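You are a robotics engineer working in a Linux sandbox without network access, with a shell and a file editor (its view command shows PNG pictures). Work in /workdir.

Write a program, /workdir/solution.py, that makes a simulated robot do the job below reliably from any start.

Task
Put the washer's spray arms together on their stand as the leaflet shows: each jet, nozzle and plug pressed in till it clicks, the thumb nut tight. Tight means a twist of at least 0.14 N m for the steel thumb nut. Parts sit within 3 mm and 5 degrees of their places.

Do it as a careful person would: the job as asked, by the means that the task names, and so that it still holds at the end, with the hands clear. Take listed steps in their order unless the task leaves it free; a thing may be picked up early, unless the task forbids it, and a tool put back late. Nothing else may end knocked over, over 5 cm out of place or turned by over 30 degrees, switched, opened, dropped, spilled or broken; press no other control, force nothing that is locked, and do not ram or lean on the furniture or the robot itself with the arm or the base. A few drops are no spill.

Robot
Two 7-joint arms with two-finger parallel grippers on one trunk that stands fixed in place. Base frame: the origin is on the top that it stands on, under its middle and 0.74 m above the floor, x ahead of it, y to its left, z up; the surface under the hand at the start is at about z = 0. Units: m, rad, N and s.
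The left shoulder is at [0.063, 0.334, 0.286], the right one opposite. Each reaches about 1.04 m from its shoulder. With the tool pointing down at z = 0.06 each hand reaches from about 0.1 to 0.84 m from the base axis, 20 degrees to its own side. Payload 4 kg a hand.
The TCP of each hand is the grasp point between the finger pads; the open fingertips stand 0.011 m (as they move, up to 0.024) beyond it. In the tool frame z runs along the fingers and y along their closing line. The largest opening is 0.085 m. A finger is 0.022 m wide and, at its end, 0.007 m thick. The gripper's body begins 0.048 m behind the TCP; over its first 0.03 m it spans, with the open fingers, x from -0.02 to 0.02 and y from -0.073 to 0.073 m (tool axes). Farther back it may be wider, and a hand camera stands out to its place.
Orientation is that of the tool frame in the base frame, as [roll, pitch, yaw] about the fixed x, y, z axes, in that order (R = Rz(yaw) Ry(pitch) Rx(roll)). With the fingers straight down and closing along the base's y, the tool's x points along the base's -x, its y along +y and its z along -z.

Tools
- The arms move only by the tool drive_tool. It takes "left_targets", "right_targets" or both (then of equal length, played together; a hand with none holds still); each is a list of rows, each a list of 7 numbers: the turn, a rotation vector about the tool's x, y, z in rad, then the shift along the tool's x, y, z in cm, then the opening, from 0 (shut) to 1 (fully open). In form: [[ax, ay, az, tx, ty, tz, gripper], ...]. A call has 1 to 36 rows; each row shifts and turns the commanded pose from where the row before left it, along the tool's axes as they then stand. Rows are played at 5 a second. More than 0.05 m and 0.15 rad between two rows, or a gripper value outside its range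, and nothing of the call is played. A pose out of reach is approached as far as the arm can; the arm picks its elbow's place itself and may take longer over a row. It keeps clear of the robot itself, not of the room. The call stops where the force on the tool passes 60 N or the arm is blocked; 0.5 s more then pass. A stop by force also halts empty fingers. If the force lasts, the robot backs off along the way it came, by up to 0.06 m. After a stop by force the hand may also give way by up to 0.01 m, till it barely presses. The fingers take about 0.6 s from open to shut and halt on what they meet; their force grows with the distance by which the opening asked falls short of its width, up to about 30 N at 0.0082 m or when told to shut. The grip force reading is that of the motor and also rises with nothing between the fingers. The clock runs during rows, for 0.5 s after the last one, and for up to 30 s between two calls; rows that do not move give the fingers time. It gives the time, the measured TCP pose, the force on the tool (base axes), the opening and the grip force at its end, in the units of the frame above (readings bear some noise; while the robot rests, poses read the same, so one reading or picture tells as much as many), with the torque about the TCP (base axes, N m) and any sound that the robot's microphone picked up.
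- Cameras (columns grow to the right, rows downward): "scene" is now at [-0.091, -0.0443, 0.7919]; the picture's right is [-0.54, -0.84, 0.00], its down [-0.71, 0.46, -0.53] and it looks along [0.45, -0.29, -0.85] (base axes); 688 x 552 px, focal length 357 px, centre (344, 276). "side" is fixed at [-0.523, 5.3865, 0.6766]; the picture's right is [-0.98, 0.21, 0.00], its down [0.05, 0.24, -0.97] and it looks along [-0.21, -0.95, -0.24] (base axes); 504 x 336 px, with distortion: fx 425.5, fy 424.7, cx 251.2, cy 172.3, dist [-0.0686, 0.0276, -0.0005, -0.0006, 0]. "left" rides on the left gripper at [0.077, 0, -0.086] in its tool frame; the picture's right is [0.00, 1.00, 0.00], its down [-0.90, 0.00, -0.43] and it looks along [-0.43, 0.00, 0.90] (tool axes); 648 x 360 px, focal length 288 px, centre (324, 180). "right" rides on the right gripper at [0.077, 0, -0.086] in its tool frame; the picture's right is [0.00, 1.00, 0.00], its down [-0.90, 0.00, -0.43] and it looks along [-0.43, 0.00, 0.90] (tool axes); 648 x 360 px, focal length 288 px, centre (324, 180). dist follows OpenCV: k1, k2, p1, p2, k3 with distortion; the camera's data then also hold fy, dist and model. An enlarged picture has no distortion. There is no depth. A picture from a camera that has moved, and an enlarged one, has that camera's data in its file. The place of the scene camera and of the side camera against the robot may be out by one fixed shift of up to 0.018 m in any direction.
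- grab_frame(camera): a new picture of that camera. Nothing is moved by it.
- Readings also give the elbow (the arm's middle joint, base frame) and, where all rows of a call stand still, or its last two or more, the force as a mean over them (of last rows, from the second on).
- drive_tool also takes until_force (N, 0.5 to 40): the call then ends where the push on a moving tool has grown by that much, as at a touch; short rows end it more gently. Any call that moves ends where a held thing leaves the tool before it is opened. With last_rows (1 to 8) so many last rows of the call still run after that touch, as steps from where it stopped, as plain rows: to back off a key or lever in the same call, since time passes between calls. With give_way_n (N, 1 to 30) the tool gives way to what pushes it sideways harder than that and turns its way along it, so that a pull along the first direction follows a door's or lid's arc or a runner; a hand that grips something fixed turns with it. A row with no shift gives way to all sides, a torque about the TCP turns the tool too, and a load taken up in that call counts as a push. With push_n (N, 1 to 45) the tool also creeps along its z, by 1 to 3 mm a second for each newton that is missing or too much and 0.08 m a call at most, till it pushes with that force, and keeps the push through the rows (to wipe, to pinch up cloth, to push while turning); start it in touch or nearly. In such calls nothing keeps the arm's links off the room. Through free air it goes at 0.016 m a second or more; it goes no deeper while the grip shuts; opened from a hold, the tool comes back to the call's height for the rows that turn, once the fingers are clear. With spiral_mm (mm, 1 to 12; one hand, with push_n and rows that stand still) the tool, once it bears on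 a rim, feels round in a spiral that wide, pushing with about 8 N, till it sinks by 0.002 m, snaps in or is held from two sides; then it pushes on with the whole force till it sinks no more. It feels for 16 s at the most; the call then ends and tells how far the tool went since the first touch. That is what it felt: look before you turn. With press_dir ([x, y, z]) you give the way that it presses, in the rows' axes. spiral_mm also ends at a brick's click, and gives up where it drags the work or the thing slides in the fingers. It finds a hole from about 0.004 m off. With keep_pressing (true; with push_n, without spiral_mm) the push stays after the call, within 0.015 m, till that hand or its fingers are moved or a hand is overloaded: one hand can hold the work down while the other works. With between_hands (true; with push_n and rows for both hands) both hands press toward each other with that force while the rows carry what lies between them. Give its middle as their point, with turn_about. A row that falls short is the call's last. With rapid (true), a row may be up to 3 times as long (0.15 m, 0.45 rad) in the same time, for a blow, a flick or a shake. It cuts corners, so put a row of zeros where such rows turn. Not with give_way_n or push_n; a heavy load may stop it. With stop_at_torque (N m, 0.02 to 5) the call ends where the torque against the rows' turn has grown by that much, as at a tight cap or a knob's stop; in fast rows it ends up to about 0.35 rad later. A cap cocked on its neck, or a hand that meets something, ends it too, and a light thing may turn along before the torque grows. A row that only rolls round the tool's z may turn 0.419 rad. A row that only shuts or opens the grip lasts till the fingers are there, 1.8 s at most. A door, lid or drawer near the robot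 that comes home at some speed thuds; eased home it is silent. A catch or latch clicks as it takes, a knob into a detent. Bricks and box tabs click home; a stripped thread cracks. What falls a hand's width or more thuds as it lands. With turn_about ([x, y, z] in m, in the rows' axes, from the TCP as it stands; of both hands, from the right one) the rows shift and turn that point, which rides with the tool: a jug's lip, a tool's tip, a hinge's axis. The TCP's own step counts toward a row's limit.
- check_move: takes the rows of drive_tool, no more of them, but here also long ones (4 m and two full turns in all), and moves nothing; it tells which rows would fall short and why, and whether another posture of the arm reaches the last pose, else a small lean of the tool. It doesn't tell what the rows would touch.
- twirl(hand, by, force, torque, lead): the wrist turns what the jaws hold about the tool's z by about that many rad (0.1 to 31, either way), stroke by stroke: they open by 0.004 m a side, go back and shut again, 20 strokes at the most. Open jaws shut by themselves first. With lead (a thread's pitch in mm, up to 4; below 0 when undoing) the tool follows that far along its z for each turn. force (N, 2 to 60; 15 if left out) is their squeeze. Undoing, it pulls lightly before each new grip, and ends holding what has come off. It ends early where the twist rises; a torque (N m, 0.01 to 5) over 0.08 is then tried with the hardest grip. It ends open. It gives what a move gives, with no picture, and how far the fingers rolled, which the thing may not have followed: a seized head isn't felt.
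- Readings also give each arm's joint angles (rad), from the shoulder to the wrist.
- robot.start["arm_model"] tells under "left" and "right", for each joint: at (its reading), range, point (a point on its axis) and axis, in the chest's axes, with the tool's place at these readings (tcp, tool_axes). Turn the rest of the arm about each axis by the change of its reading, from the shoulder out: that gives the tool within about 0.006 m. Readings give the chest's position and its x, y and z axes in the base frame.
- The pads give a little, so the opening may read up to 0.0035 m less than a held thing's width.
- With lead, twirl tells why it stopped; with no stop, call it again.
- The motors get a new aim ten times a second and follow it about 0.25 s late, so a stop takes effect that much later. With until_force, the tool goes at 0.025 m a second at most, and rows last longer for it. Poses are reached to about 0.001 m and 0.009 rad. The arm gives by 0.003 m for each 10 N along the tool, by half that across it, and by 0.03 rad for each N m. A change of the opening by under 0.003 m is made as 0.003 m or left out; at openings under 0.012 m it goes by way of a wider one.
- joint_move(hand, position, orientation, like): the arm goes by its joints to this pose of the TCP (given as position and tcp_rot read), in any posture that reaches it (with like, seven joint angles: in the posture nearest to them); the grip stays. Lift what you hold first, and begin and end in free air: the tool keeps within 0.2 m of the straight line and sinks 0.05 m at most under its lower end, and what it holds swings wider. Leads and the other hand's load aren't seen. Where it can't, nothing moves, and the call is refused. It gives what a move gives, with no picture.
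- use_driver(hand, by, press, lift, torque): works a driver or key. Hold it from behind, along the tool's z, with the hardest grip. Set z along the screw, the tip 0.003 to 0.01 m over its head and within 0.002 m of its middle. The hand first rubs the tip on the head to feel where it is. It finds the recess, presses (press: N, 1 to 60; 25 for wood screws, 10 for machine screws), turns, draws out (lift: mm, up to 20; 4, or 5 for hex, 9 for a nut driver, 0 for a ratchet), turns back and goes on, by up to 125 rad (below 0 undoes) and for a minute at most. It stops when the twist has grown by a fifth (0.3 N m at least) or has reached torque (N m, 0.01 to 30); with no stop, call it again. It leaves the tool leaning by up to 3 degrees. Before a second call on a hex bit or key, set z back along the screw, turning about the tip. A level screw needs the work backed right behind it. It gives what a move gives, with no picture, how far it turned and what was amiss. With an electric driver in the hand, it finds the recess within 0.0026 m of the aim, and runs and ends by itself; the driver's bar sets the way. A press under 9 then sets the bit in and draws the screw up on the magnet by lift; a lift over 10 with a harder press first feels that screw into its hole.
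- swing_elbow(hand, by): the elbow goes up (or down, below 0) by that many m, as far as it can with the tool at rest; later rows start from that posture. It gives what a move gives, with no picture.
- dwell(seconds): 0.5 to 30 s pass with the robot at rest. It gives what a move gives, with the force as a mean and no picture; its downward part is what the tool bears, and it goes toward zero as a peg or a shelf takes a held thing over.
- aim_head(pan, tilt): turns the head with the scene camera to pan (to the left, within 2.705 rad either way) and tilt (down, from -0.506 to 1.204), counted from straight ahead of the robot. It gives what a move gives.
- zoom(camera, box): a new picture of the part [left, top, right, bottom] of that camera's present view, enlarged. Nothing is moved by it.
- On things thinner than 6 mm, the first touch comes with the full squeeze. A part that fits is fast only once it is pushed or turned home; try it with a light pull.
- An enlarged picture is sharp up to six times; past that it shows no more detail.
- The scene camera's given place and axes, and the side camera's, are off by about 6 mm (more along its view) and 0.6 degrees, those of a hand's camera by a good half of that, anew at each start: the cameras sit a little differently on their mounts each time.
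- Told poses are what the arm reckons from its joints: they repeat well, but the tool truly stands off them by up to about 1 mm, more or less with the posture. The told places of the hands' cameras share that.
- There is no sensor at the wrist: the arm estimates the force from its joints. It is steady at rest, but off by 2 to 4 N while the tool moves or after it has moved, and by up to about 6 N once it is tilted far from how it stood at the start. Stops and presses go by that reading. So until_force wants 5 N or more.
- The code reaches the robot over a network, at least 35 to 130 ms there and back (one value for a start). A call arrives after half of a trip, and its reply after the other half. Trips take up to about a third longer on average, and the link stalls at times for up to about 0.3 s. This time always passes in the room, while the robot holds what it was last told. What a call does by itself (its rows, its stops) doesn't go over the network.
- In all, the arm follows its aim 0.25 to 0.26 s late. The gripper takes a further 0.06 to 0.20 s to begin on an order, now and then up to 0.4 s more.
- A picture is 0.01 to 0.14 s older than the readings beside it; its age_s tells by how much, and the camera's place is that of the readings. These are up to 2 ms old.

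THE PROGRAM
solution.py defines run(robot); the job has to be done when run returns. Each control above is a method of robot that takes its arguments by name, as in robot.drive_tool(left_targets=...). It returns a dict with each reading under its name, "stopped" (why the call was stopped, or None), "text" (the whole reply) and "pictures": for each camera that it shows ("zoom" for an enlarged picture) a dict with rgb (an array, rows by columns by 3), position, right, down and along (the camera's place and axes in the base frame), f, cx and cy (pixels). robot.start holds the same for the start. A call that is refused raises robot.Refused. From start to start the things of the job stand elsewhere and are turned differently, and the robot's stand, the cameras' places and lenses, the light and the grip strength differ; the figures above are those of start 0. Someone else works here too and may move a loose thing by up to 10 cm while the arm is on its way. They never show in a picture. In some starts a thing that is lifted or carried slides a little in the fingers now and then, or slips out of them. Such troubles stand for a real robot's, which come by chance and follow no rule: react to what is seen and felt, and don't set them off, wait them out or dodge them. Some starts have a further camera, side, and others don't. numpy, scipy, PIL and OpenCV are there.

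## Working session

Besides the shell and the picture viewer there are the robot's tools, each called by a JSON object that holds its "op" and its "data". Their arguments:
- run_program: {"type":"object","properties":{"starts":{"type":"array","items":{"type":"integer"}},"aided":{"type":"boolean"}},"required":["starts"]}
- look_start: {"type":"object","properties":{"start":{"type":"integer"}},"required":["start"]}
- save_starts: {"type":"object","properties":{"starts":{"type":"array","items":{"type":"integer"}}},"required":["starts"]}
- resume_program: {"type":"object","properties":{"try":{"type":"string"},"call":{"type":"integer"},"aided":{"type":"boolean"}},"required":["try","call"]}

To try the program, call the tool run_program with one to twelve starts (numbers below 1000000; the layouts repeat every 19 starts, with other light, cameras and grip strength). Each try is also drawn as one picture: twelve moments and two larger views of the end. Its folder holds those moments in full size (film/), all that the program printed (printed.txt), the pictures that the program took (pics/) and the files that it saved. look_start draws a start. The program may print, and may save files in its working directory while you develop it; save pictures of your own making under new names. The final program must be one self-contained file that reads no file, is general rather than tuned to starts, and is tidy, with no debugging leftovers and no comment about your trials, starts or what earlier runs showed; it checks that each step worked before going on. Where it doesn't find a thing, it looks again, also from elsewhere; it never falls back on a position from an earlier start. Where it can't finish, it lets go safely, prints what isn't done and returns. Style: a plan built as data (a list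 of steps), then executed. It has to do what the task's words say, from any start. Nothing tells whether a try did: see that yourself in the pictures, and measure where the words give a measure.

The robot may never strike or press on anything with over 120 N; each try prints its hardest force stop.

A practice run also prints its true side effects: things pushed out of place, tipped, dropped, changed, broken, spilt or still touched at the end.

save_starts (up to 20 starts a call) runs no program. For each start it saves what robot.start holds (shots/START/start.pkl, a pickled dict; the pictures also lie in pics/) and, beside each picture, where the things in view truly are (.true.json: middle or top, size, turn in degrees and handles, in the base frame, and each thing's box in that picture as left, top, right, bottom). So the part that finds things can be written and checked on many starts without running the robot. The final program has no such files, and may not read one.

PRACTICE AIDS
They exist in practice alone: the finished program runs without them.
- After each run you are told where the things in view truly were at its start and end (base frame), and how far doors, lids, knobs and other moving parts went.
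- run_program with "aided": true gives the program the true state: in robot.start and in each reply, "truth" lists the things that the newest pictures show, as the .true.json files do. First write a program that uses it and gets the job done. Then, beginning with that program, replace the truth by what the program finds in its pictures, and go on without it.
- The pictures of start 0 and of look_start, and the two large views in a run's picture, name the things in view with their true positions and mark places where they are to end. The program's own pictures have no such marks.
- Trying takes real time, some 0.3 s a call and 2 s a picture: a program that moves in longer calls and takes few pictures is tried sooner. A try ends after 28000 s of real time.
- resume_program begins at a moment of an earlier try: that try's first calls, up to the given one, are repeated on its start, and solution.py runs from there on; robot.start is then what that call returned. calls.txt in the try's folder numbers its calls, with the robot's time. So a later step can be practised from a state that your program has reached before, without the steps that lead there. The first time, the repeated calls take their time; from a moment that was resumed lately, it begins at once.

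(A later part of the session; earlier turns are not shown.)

```bash
cd /workdir; ls; wc -l src/* dev/*.py; cat dev/build.sh; cat src/00_head.py src/10_geometry.py src/20_view.py
```

```text
dev
dump.py
pics
runs
shots
solution.py
src
start0
    13 src/00_head.py
   108 src/10_geometry.py
   111 src/20_view.py
    98 src/30_solids.py
   106 src/32_shapes.py
   114 src/34_fit.py
   171 src/40_robot_model.py
   154 src/50_parts.py
    89 src/52_bench.py
   184 src/54_detect.py
   288 src/60_arm.py
    82 src/62_grasps.py
    95 src/70_scout.py
   158 src/72_planner.py
    45 src/74_gauges.py
   268 src/80_fitter.py
    72 src/90_plan.py
    44 dev/base0.py
    29 dev/base1.py
     8 dev/cal0.py
    28 dev/det0.py
     4 dev/ed.py
    61 dev/env.py
    30 dev/fing.py
    94 dev/hooks.py
    27 dev/iktest.py
    23 dev/layouts.py
    51 dev/meas.py
    50 dev/mock.py
    34 dev/mockpatch.py
    13 dev/mont.py
    16 dev/noise.py
    37 dev/partfit.py
    13 dev/phys1.py
    18 dev/phys2.py
    10 dev/phys3.py
    13 dev/phys4.py
    40 dev/physbase.py
    25 dev/standfit.py
     1 dev/stop.py
    42 dev/survey_exp.py
    15 dev/t1.py
    17 dev/tri.py
  2899 total
#!/bin/bash
cd /workdir; python3 - "$@" <<'P'
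import glob,sys
parts=[open(f).read().strip('\n') for f in sorted(glob.glob('src/*.py'))+sys.argv[1:]]
open('solution.py','w').write(parts[0]+'\n\n'+'\n\n\n'.join(parts[1:])+'\n')
P
python3 -c "import ast;ast.parse(open('/workdir/solution.py').read())"
"""Put the washer's spray arms together on their stand, as the leaflet shows."""
import copy
import functools
import heapq
import itertools
import math
import re
from collections import namedtuple

import cv2
import numpy as np
from scipy import ndimage
from scipy.spatial.transform import Rotation
# ---------------------------------------------------------------- geometry

UP = np.array([0.0, 0.0, 1.0])
TOOL_DOWN = np.diag([-1.0, 1.0, -1.0])


def unit(v):
    v = np.asarray(v, float)
    return v / (np.linalg.norm(v, axis=-1, keepdims=True) + 1e-12)


def cross(a, b):
    return np.array([a[1] * b[2] - a[2] * b[1], a[2] * b[0] - a[0] * b[2], a[0] * b[1] - a[1] * b[0]])


def angle_between(a, b):
    normal = cross(a, b)
    return math.atan2(math.sqrt(normal @ normal), a @ b)


def wrap(angle, period=2 * math.pi):
    return (angle + period / 2) % period - period / 2


def heading(angle):
    return np.array([math.cos(angle), math.sin(angle), 0.0])


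def turn(vector):
    """The rotation matrix of a rotation vector."""
    return cv2.Rodrigues(np.asarray(vector, float))[0]


def turn_of(matrix):
    """The rotation vector of a rotation matrix."""
    skew = np.array([matrix[2, 1] - matrix[1, 2], matrix[0, 2] - matrix[2, 0], matrix[1, 0] - matrix[0, 1]]) / 2
    sine, cosine = math.sqrt(skew @ skew), (matrix[0, 0] + matrix[1, 1] + matrix[2, 2] - 1) / 2
    if cosine < -0.99:
        return Rotation.from_matrix(matrix).as_rotvec()
    return skew * (math.atan2(sine, cosine) / sine) if sine > 1e-9 else skew


def about_z(angle):
    c, s = math.cos(angle), math.sin(angle)
    return np.array([[c, -s, 0.0], [s, c, 0.0], [0.0, 0.0, 1.0]])


def about_y(angle):
    c, s = math.cos(angle), math.sin(angle)
    return np.array([[c, 0.0, s], [0.0, 1.0, 0.0], [-s, 0.0, c]])


def tool_axes(yaw, lean=0.0):
    """Fingers down, the camera on the side `yaw`; a positive lean lifts the camera's side."""
    return about_z(yaw + math.pi) @ TOOL_DOWN @ about_y(lean)


class Pose:
    """A frame: its origin p and its axes, the columns of R."""

    def __init__(self, p=(0.0, 0.0, 0.0), R=None):
        self.p = np.array(p, float)
        self.R = np.eye(3) if R is None else R

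    def __mul__(self, other):
        return Pose(self.p + self.R @ other.p, self.R @ other.R)

    def inverse(self):
        return Pose(-self.R.T @ self.p, self.R.T)

    def out(self, points):
        """Points of this frame, in the parent frame."""
        return np.asarray(points, float) @ self.R.T + self.p

    def into(self, points):
        """Points of the parent frame, in this frame."""
        return (np.asarray(points, float) - self.p) @ self.R

    def shifted(self, shift):
        return Pose(self.p + shift, self.R)

    def raised(self, height):
        return self.shifted(height * UP)

    def at_height(self, z):
        return self.raised(z - self.p[2])

    def apart(self, other):
        """The distance and the angle between two poses."""
        return np.linalg.norm(other.p - self.p), np.linalg.norm(turn_of(self.R.T @ other.R))

    def is_near(self, other, distance, angle):
        return all(np.less(self.apart(other), (distance, angle)))

    @property
    def yaw(self):
        return math.atan2(self.R[1, 0], self.R[0, 0])


def flat_pose(x, y, yaw=0.0, z=0.0):
    return Pose((x, y, z), about_z(yaw))


def axis_pose(origin, axis):
    """A frame whose z runs along `axis`, and whose y is level."""
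    z = unit(axis)
    y = unit(cross(UP, z)) if abs(z[2]) < 0.9999 else np.array([0.0, 1.0, 0.0])
    return Pose(origin, np.column_stack([cross(y, z), y, z]))
# ---------------------------------------------------------------- pictures

CAMERA_MOUNT = Pose((0.077, 0.0, -0.086), np.column_stack(
    [(0.0, 1.0, 0.0), unit((-0.903, 0.0, -0.43)), unit((-0.43, 0.0, 0.903))]))


def told_pose(picture):
    """A picture's camera frame as the robot tells it: x right, y down, z along the view."""
    u, _, vt = np.linalg.svd(np.column_stack([picture["right"], picture["down"], picture["along"]]))
    return Pose(picture["position"], u @ vt)


class View:
    """A picture, the camera that took it, and the solids that screen a part of the room from it."""

    def __init__(self, picture, eye, screen=None):
        self.rgb = np.asarray(picture["rgb"])[..., :3].astype(np.float32)
        self.height, self.width = self.rgb.shape[:2]
        self.f = float(picture["f"])
        self.centre = np.array([picture["cx"], picture["cy"]], float) - 0.5
        self.eye, self.screen = eye, screen
        self.smooth = cv2.GaussianBlur(self.rgb, (0, 0), 0.8)
        self.log = np.log(self.smooth + 6.0)
        grain = np.median(np.linalg.norm(self.smooth[::3, 2:] - self.smooth[::3, :-2], axis=2)) / 2
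        self.faint = max(2.0, 2.2 * float(grain))
        self.fields = {}

    def pixels(self, points):
        local = self.eye.into(points)
        return self.centre + self.f * local[..., :2] / np.maximum(local[..., 2:], 1e-3)

    def rays(self, pixels):
        flat = (np.asarray(pixels, float) - self.centre) / self.f
        return np.concatenate([flat, np.ones_like(flat[..., :1])], -1) @ self.eye.R.T

    def on_plane(self, pixels, z):
        rays = self.rays(pixels)
        return self.eye.p + rays * (z - self.eye.p[2]) / np.minimum(rays[..., 2:], -1e-3)

    def holds(self, pixels, border=1.0):
        u, v = pixels[..., 0], pixels[..., 1]
        return (u >= border) & (u <= self.width - 1 - border) & (v >= border) & (v <= self.height - 1 - border)

    def pixel_size(self, point):
        """The length in the room that one pixel spans at that point."""
        return float(self.eye.into(point)[2]) / self.f

    def sample(self, image, pixels, border=cv2.BORDER_REPLICATE):
        """The values of an image of this view at pixels given as rows by columns by 2."""
        pixels = np.clip(pixels, -1e4, 1e4).astype(np.float32)
        return cv2.remap(image, pixels[..., 0], pixels[..., 1], cv2.INTER_LINEAR, borderMode=border)

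    def cover(self, solids):
        """The mask of the pixels in which any of the solids shows."""
        mask = np.zeros((self.height, self.width), np.uint8)
        frame = np.float32([(-1, -1), (self.width, -1), (self.width, self.height), (-1, self.height)])
        for solid in solids:
            points = corners(solid)
            depths = self.eye.into(points)[:, 2] - 0.01
            ahead, behind = points[depths > 0], points[depths <= 0]
            if len(ahead):
                shares = depths[depths > 0, None] / (depths[depths > 0, None] - depths[depths <= 0])
                cuts = ahead[:, None] + shares[..., None] * (behind - ahead[:, None])
                outline = cv2.convexHull(self.pixels(np.vstack([ahead, cuts.reshape(-1, 3)])).astype(np.float32))
                area, outline = cv2.intersectConvexConvex(outline, frame)
                if area > 0:
                    cv2.fillConvexPoly(mask, np.round(outline).astype(np.int32), 1)
        return mask > 0

    def seen_from(self, frame, screen):
        """This view with its camera given in another frame."""
        view = copy.copy(self)
        view.eye, view.screen = frame.inverse() * self.eye, screen
        return view

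    def edge_field(self, blur):
        """The edges' directions, as cosine and sine of the doubled angle, smeared over about `blur` pixels;
        and the scale of that image."""
        level = max(0, round(math.log2(max(blur, 1.0) / 2.0)))
        if level not in self.fields:
            scale = 0.5 ** level
            small = cv2.resize(self.smooth, None, fx=scale, fy=scale, interpolation=cv2.INTER_AREA)
            gx, gy = (cv2.Sobel(small, cv2.CV_32F, dx, 1 - dx) / 8 for dx in (1, 0))
            xx, xy, yy = (gx * gx).sum(2), (gx * gy).sum(2), (gy * gy).sum(2)
            field = np.dstack([xx - yy, 2 * xy]) / (xx + yy + (2 * self.faint) ** 2)[..., None]
            self.fields[level] = cv2.GaussianBlur(field, (0, 0), 0.9), scale
        return self.fields[level]


class Chart:
    """A level grid of square cells; rows run along x, columns along y."""

    def __init__(self, low, high, cell):
        self.low, self.cell = np.array(low[:2], float), cell
        self.shape = tuple(np.maximum(np.ceil((np.array(high[:2]) - self.low) / cell), 1).astype(int))

    def points(self, z):
        return self.place(np.stack(np.indices(self.shape), -1), z)

    def cells(self, points):
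        return np.clip(np.round((points[..., :2] - self.low) / self.cell).astype(int), 0, np.array(self.shape) - 1)

    def place(self, cells, z):
        xy = self.low + self.cell * np.asarray(cells, float)
        return np.concatenate([xy, np.full_like(xy[..., :1], z)], -1)


def shades(log_rgb):
    """Brightness, red against blue, and green against both, of colours given as logarithms."""
    red, green, blue = np.moveaxis(log_rgb, -1, 0)
    return (red + green + blue) / 3, red - blue, green - (red + blue) / 2
```

```bash
cd /workdir; cat src/30_solids.py src/50_parts.py src/52_bench.py
```

```text
# ---------------------------------------------------------------- solids

Solid = namedtuple("Solid", "pose half is_round margin")


def block(frame, low, high, margin=0.0):
    """A box between two corners of a frame."""
    low, high = np.array(low, float), np.array(high, float)
    return Solid(Pose(frame.out((low + high) / 2), frame.R), np.abs(high - low) / 2, False, margin)


def drum(frame, radius, bottom, top, margin=0.0):
    """A cylinder round a frame's z."""
    centre = frame.out((0.0, 0.0, (bottom + top) / 2))
    return Solid(Pose(centre, frame.R), np.array([radius, radius, (top - bottom) / 2]), True, margin)


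def rod(a, b, radius, margin=0.0):
    a, b = np.array(a, float), np.array(b, float)
    return drum(axis_pose(a, b - a), radius, 0.0, np.linalg.norm(b - a), margin)


def moved(solids, frame, margin=0.0):
    return [solid._replace(pose=frame * solid.pose, margin=solid.margin + margin) for solid in solids]


def corners(solid):
    """Points whose convex hull is the solid."""
    if solid.is_round:
        rim = [(math.cos(a), math.sin(a)) for a in np.arange(16) * math.pi / 8]
    else:
        rim = list(itertools.product((-1, 1), repeat=2))
    return solid.pose.out(np.array([(x, y, z) for x, y in rim for z in (-1, 1)]) * solid.half)


def surface(solid, spacing):
    """Points spread over the surface of a solid."""
    ticks = [np.linspace(-h, h, max(2, math.ceil(2 * h / spacing) + 1)) for h in solid.half]
    if solid.is_round:
        radius = solid.half[0]
        angles = np.linspace(0, 2 * math.pi, max(8, math.ceil(2 * math.pi * radius / spacing)), endpoint=False)
        points = [(radius * math.cos(a), radius * math.sin(a), z) for a in angles for z in ticks[2]]
        points += [(0.0, 0.0, ticks[2][0]), (0.0, 0.0, ticks[2][-1])]
    else:
        points = np.stack(np.meshgrid(*ticks), -1).reshape(-1, 3)
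        points = points[np.isclose(np.abs(points), solid.half).any(1)]
    return solid.pose.out(points)


class Solids:
    """A set of solids, to measure distances to and to test lines of sight against."""

    def __init__(self, solids):
        self.members = list(solids)
        self.origins = np.array([s.pose.p for s in solids]).reshape(-1, 3)
        self.axes = np.array([s.pose.R for s in solids]).reshape(-1, 3, 3)
        self.halves = np.array([s.half for s in solids]).reshape(-1, 3)
        self.is_round = np.array([s.is_round for s in solids], bool)
        self.margins = np.array([s.margin for s in solids])

    def distances(self, points, which=slice(None)):
        """Solids by points: the distance between them, less the solid's margin."""
        local = (points[None] - self.origins[which, None]) @ self.axes[which]
        over = np.abs(local) - self.halves[which, None]
        is_round = self.is_round[which]
        radial = np.hypot(local[is_round, :, 0], local[is_round, :, 1]) - self.halves[which][is_round, :1]
        over[is_round, :, 0], over[is_round, :, 1] = radial, -1.0
        outside = np.maximum(over, 0.0)
        depth = np.minimum(np.maximum(np.maximum(over[..., 0], over[..., 1]), over[..., 2]), 0.0)
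        return np.sqrt(np.einsum("ijk,ijk->ij", outside, outside)) + depth - self.margins[which, None]

    def clearance(self, points, radii=0.0, enough=0.03):
        """The least gap between balls and the solids; no more than `enough` is told."""
        middle = (points.min(0) + points.max(0)) / 2
        reach = (np.linalg.norm(points - middle, axis=1) + radii).max()
        near = self.distances(middle[None])[:, 0] < reach + enough
        return min(enough, (self.distances(points, near) - radii).min()) if near.any() else enough

    def hide(self, eye, points, grow=0.0):
        """Which of the points cannot be seen from `eye`."""
        rays = np.reshape(points, (-1, 3)) - eye
        hidden = np.zeros(len(rays), bool)
        offsets, sizes = self.origins - eye, np.linalg.norm(self.halves, axis=1) + abs(grow)
        shares = np.clip(offsets @ rays.T / np.sum(rays * rays, 1), 0.0, 1.0)
        misses = np.sum(offsets * offsets, 1)[:, None] - shares * (2 * offsets @ rays.T - shares * np.sum(rays * rays, 1))
        for index in np.flatnonzero((misses < sizes[:, None] ** 2).any(1)):
            axes, half = self.axes[index], self.halves[index] + grow
            start, ray = -offsets[index] @ axes, rays @ axes + 1e-12
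            first, second = (-half - start) / ray, (half - start) / ray
            enter, leave = np.minimum(first, second), np.maximum(first, second)
            if self.is_round[index]:
                a, b = ray[:, 0] ** 2 + ray[:, 1] ** 2, ray[:, :2] @ start[:2]
                square = b * b - a * (start[:2] @ start[:2] - half[0] ** 2)
                root = np.sign(square) * np.sqrt(np.abs(square))
                enter[:, :2], leave[:, :2] = ((-b - root) / a)[:, None], ((-b + root) / a)[:, None]
            enter = np.maximum(np.maximum(enter[:, 0], enter[:, 1]), np.maximum(enter[:, 2], 0.0))
            hidden |= enter < np.minimum(np.minimum(leave[:, 0], leave[:, 1]), np.minimum(leave[:, 2], 1.0))
        return hidden.reshape(np.shape(points)[:-1])
# ---------------------------------------------------------------- the stand and the parts (sizes in mm)

PLATE_TOP, FLANGE_TOP, SPINDLE_TOP = 0.006, 0.024, 0.1175
PLATE_HALF = np.array([0.104, 0.134])
SADDLES = ((106.0, 24.8, 33.7, 43.6, 0.0), (82.8, 18.7, 79.4, 88.8, math.pi / 2))


def box(low, high):
    return block(Pose(), np.array(low) / 1000, np.array(high) / 1000)


def saddle(distance, half_width, seat, top, yaw):
    """A fork that holds a spray arm, across the y axis and then turned by `yaw`."""
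    ear = [(half_width, top - 2), (half_width - 2, top), (half_width - 3.7, top), (half_width - 5.7, top - 2),
           (half_width - 5.7, seat)]
    shape = prism([(-half_width, 6), (half_width, 6), *ear, *[(-x, y) for x, y in ear[::-1]]], -5.65, 5.65, 0.003)
    shape.solids = [box((-half_width, 6, -5.65), (half_width, seat, 5.65))] + [
        box((side * half_width, seat, -5.65), (side * (half_width - 5.7), top, 5.65)) for side in (1, -1)]
    return shape.at(flat_pose(0, 0, yaw) * Pose((0.0, distance / 1000, 0.0), turn((math.pi / 2, 0.0, 0.0))))


def stand_shape():
    shape = prism(rounded(208, 267.5, 1, 1), 0, 6, 0.005)
    shape.solids = [box((-104, -134, 0), (104, 134, 6))]
    shape += lathe([(24, 6), (24, 10), (20, 10), (20, 24), (7, 24), (7, 102), (4, 106), (4, 116.5), (3, 117.5),
                    (0, 117.5)], 0.002)
    for *sizes, yaw in SADDLES:
        shape += saddle(*sizes, yaw) + saddle(*sizes, yaw + math.pi)
    return shape


def leaflet_shape():
    """The leaflet's outline and frame lines, from the middle of its foot; it leans back toward x."""
    shape = Shape()
    for (y0, z0), (y1, z1) in (
            *[((-210, z), (210, z)) for z in (0, 297)], *[((y, 0), (y, 297)) for y in (-210, 210)],
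            *[((-202, z), (202, z)) for z in (93, 181)], ((0, 8), (0, 265)),
            *[((y, 93), (y, 265)) for y in (-101, 101)]):
        shape += line((0, y0, z0), (0, y1, z1), 0.008)
    shape.solids = [box((0, -210, -6), (30, 210, 297))]
    shape = shape.at(Pose((0.0, 0.0, 0.006), about_y(math.radians(30.3))))
    shape.solids += [box((60, -210, 0), (193, 210, 100)), box((110, -210, 100), (193, 210, 190))]
    return shape


def pad_shape(opening):
    """The edges of the finger pads that the hand's own camera sees."""
    inner, tip = 500 * opening + 3.6 * opening, 1000 * fingertip(opening)
    base, shape = tip - 37.5, Shape()
    for side in (1, -1):
        for (x0, y0, z0), (x1, y1, z1) in (
                ((11, 6.65, base + 1), (11, 6.65, tip - 8)), ((11, 1.55, base + 1), (11, 1.55, tip - 5)),
                ((11, 2, base), (11, 6, base)), ((9.4, 1, tip - 1), (9.4, 6, tip - 1)),
                ((-11, 0, base + 3), (-11, 0, tip - 7)), ((-6, 0, tip), (6, 0, tip)),
                ((10, 1.55, base), (-10, 1.55, base))):
            shape += line((x0, side * (inner + y0), z0), (x1, side * (inner + y1), z1), 0.0007)
    return shape


class Kind:
    """A sort of part. Its form is a washer or a bar, with the origin under its middle, or a peg, with the origin
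    in its shoulder, the head up and the stem down."""

    def __init__(self, name, form, colour, shape, radius, height, **sizes):
        self.name, self.form, self.colour, self.shape = name, form, colour, shape
        self.radius, self.height = radius / 1000, height / 1000
        self.stem = sizes.get("stem", 0.0) / 1000
        self.half_length = sizes.get("half_length", radius) / 1000
        self.barrel = sizes.get("barrel", height) / 1000
        self.holes = [side * x / 1000 for x in sizes.get("holes", ()) for side in (1, -1)]
        self.points = np.vstack([surface(solid, 0.008) for solid in shape.solids])


def washer(name, colour, radius, height, hole, outer_chamfer, inner_chamfer):
    shape = lathe([(hole, 0), (radius - outer_chamfer, 0), (radius, outer_chamfer), (radius, height - outer_chamfer),
                   (radius - outer_chamfer, height), (hole + inner_chamfer, height), (hole, height - inner_chamfer),
                   (hole, 0)], 0.0015)
    shape.solids = [drum(Pose(), radius / 1000, 0.0, (height - inner_chamfer) / 1000)]
    return Kind(name, "washer", colour, shape, radius, height)


def bar(name, colour, length, width, height, corner, holes, hole_radius, hub):
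    shape = prism(rounded(length, width, corner), 0, height, 0.004) + hub
    shape.solids.append(box((1 - length / 2, -width / 2, 0), (length / 2 - 1, width / 2, height)))
    for x in holes:
        shape += bore(x, 0, height, hole_radius) + bore(-x, 0, height, hole_radius)
    return Kind(name, "bar", colour, shape, width / 2, height, half_length=length / 2, holes=holes)


def peg(name, colour, radius, barrel, crown, height, stem_radius, stem):
    shape = lathe([(0, -stem), (stem_radius - 1.3, -stem), (stem_radius, 1.9 - stem), (stem_radius, 0), (radius, 0),
                   (radius, barrel), (crown, height), (0, height)], 0.0007)
    return Kind(name, "peg", colour, shape, radius, height, stem=stem, barrel=barrel)


STAND, LEAFLET = stand_shape(), leaflet_shape()
RING = washer("bearing ring", "green", 18, 10, 7.5, 0.7, 1.1)
SLEEVE = washer("spacer sleeve", "black", 12.9, 22, 7.5, 0.5, 1.0)
BUSH = washer("brass bush", "yellow", 13.95, 8, 7.5, 0.5, 1.0)
NUT = washer("thumb nut", "steel", 14.7, 15, 4.25, 0.7, 0.6)
WASH_ARM = bar("wash arm", "steel", 340, 35.9, 18, 12, (154, 122, 90, 55), 4.65, lathe(
    [(16.3, 18), (16.3, 23.4), (15.7, 24), (8.7, 24), (7.7, 23), (7.7, 20)], 0.002))
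RINSE_ARM = bar("rinse arm", "grey", 250, 24, 16, 8, (106, 58), 3.7, bore(0, 0, 16, 7.3))
PLUG = peg("black end plug", "black", 8.8, 12.5, 7.3, 14.05, 4.4, 10)
ORANGE_JET = peg("orange jet", "orange", 8.42, 11.1, 5.4, 15.1, 4.4, 10)
BLUE_JET = peg("blue jet", "blue", 8.42, 11.1, 5.4, 15.1, 4.4, 10)
NOZZLE = peg("red nozzle", "red", 6.88, 10.5, 4.0, 13.95, 3.4, 9)
KINDS = (WASH_ARM, RINSE_ARM, RING, SLEEVE, BUSH, NUT, PLUG, ORANGE_JET, BLUE_JET, NOZZLE)


class Thing:
    """A part at a pose, and how well the pictures bore that out."""

    def __init__(self, kind, pose, merit=1.0):
        self.kind, self.pose, self.merit = kind, pose, merit

    @property
    def middle(self):
        return self.pose.out((0.0, 0.0, self.kind.height / 2))

    @property
    def axis(self):
        return self.pose.R[:, 2]

    @property
    def points(self):
        return self.pose.out(self.kind.points)

    @property
    def foot(self):
        return self.points[:, 2].min()

    @property
    def is_lying(self):
        return abs(self.axis[2]) < 0.7

    def solids(self, margin=0.0):
        return moved(self.kind.shape.solids, self.pose, margin)

    def sinks_into(self, solids):
        return Solids(solids).clearance(np.vstack([self.points, self.middle])) < -0.003

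    def overlaps(self, other):
        return self.sinks_into(other.solids()) or other.sinks_into(self.solids())


def solids_of(things, margin=0.0):
    return [solid for thing in things for solid in thing.solids(margin)]


def resting(kind, middle, axis, level):
    """The pose of a part that rests at a level with its middle over a point; its axis is level, up or down."""
    height = kind.radius if abs(axis[2]) < 0.7 else kind.height / 2
    return axis_pose(np.array([middle[0], middle[1], level + height]) - np.array(axis) * kind.height / 2, axis)
# ---------------------------------------------------------------- what is known of the bench

WORK_AREA = np.array([(-0.45, -0.62), (0.4, 0.64)])
BOARD_TOP = 0.014


class Bench:
    """The stand; the leaflet and the work place, given in the stand's frame; and the parts, loose or fitted."""

    def __init__(self, stand, leaflet):
        self.stand, self.leaflet = stand, leaflet
        self.boards, self.loose, self.fitted = [], [], []
        self.chart = Chart(stand.p[:2] + WORK_AREA[0], stand.p[:2] + WORK_AREA[1], 0.003)
        self.wood = np.zeros(self.chart.shape, bool)

    def holds(self, points, border=0.0):
        local = self.stand.into(points)[..., :2]
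        return np.all((local > WORK_AREA[0] + border) & (local < WORK_AREA[1] - border), axis=-1)

    def furniture(self):
        """The walls, the next work place, the robot's mast and the leaflet."""
        stand = self.stand
        solids = [block(stand, (0.41, -1.0, 0.0), (0.6, 2.0, 1.5), 0.015),
                  block(stand, (-1.0, -0.8, 0.0), (0.6, -0.635, 1.5), 0.015),
                  block(stand, (0.1, 0.68, 0.0), (0.41, 1.6, 0.27), 0.015),
                  block(stand, (-0.45, 0.68, 0.0), (0.1, 1.6, 0.06), 0.015),
                  drum(Pose(), 0.062, 0.0, 0.1, 0.008),
                  block(Pose(), (-0.12, -0.045, 0.1), (0.045, 0.045, 0.9), 0.015)]
        return solids + moved(LEAFLET.solids, stand * self.leaflet, 0.009)

    def solids(self):
        plate, *uprights = moved(STAND.solids, self.stand)
        return (self.furniture() + self.boards + [plate] + moved(uprights, Pose(), 0.001)
                + solids_of(self.loose, 0.001) + solids_of(self.fitted))

    def shelves(self):
        """The level faces that a part may lie on, as boxes, the highest first."""
        boxes = moved(STAND.solids[:1], self.stand) + self.boards
        boxes += [thing.solids()[-1] for thing in self.loose + self.fitted if thing.kind.form == "bar"]
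        return sorted(boxes, key=lambda shelf: -shelf.pose.p[2] - shelf.half[2])

    def levels_along(self, view, pixel, height):
        """Each level on which a thing may rest that shows at a pixel with a point `height` over its foot,
        with that point."""
        found = []
        for shelf in self.shelves():
            level = shelf.pose.p[2] + shelf.half[2]
            point = view.on_plane(pixel, level + height)
            if level + height < view.eye.p[2] and np.all(np.abs(shelf.pose.into(point)[:2]) < shelf.half[:2]):
                found.append((level, point))
                if level < 0.03:
                    return found
        return found + [(0.0, view.on_plane(pixel, height))]

    def level_under(self, thing):
        for shelf in self.shelves():
            level = shelf.pose.p[2] + shelf.half[2]
            if level < thing.middle[2] and np.all(np.abs(shelf.pose.into(thing.middle)[:2]) < shelf.half[:2]):
                return level
        return 0.0

    def note_boards(self, view, is_wood, is_clear):
        """Add a view's wooden pixels to the chart, and box in each wooden patch."""
        pixels = view.pixels(self.chart.points(BOARD_TOP))
        seen, wood = (view.sample(mask.astype(np.float32), pixels, cv2.BORDER_CONSTANT) for mask in (is_clear, is_wood))
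        self.wood = np.where(seen > 0.99, wood > 0.5, self.wood)
        patches = ndimage.binary_opening(ndimage.binary_closing(self.wood), iterations=2)
        labels, count = ndimage.label(patches)
        self.boards = []
        for label in range(1, count + 1):
            cells = np.argwhere(labels == label)
            if len(cells) * self.chart.cell ** 2 > 0.0015:
                (x, y), sides, angle = cv2.minAreaRect(self.chart.place(cells, 0.0)[:, :2].astype(np.float32))
                half = np.array(sides) / 2 + self.chart.cell / 2
                frame = flat_pose(x, y, math.radians(angle))
                self.boards.append(block(frame, (*-half, 0.0), (*half, BOARD_TOP), 0.001))

    def note(self, thing):
        """Take in a sighting: of things that claim the same room, a bar stays, or else the better seen one."""
        def rank(one):
            return one.kind.form == "bar", one.merit

        rivals = [known for known in self.loose
                  if known.kind is thing.kind and thing.kind.form == "bar" or known.overlaps(thing)]
        if all(rank(thing) > rank(rival) for rival in rivals):
            self.loose = [known for known in self.loose if known not in rivals] + [thing]

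    def of_kind(self, kind):
        return [thing for thing in self.loose if thing.kind is kind]
```

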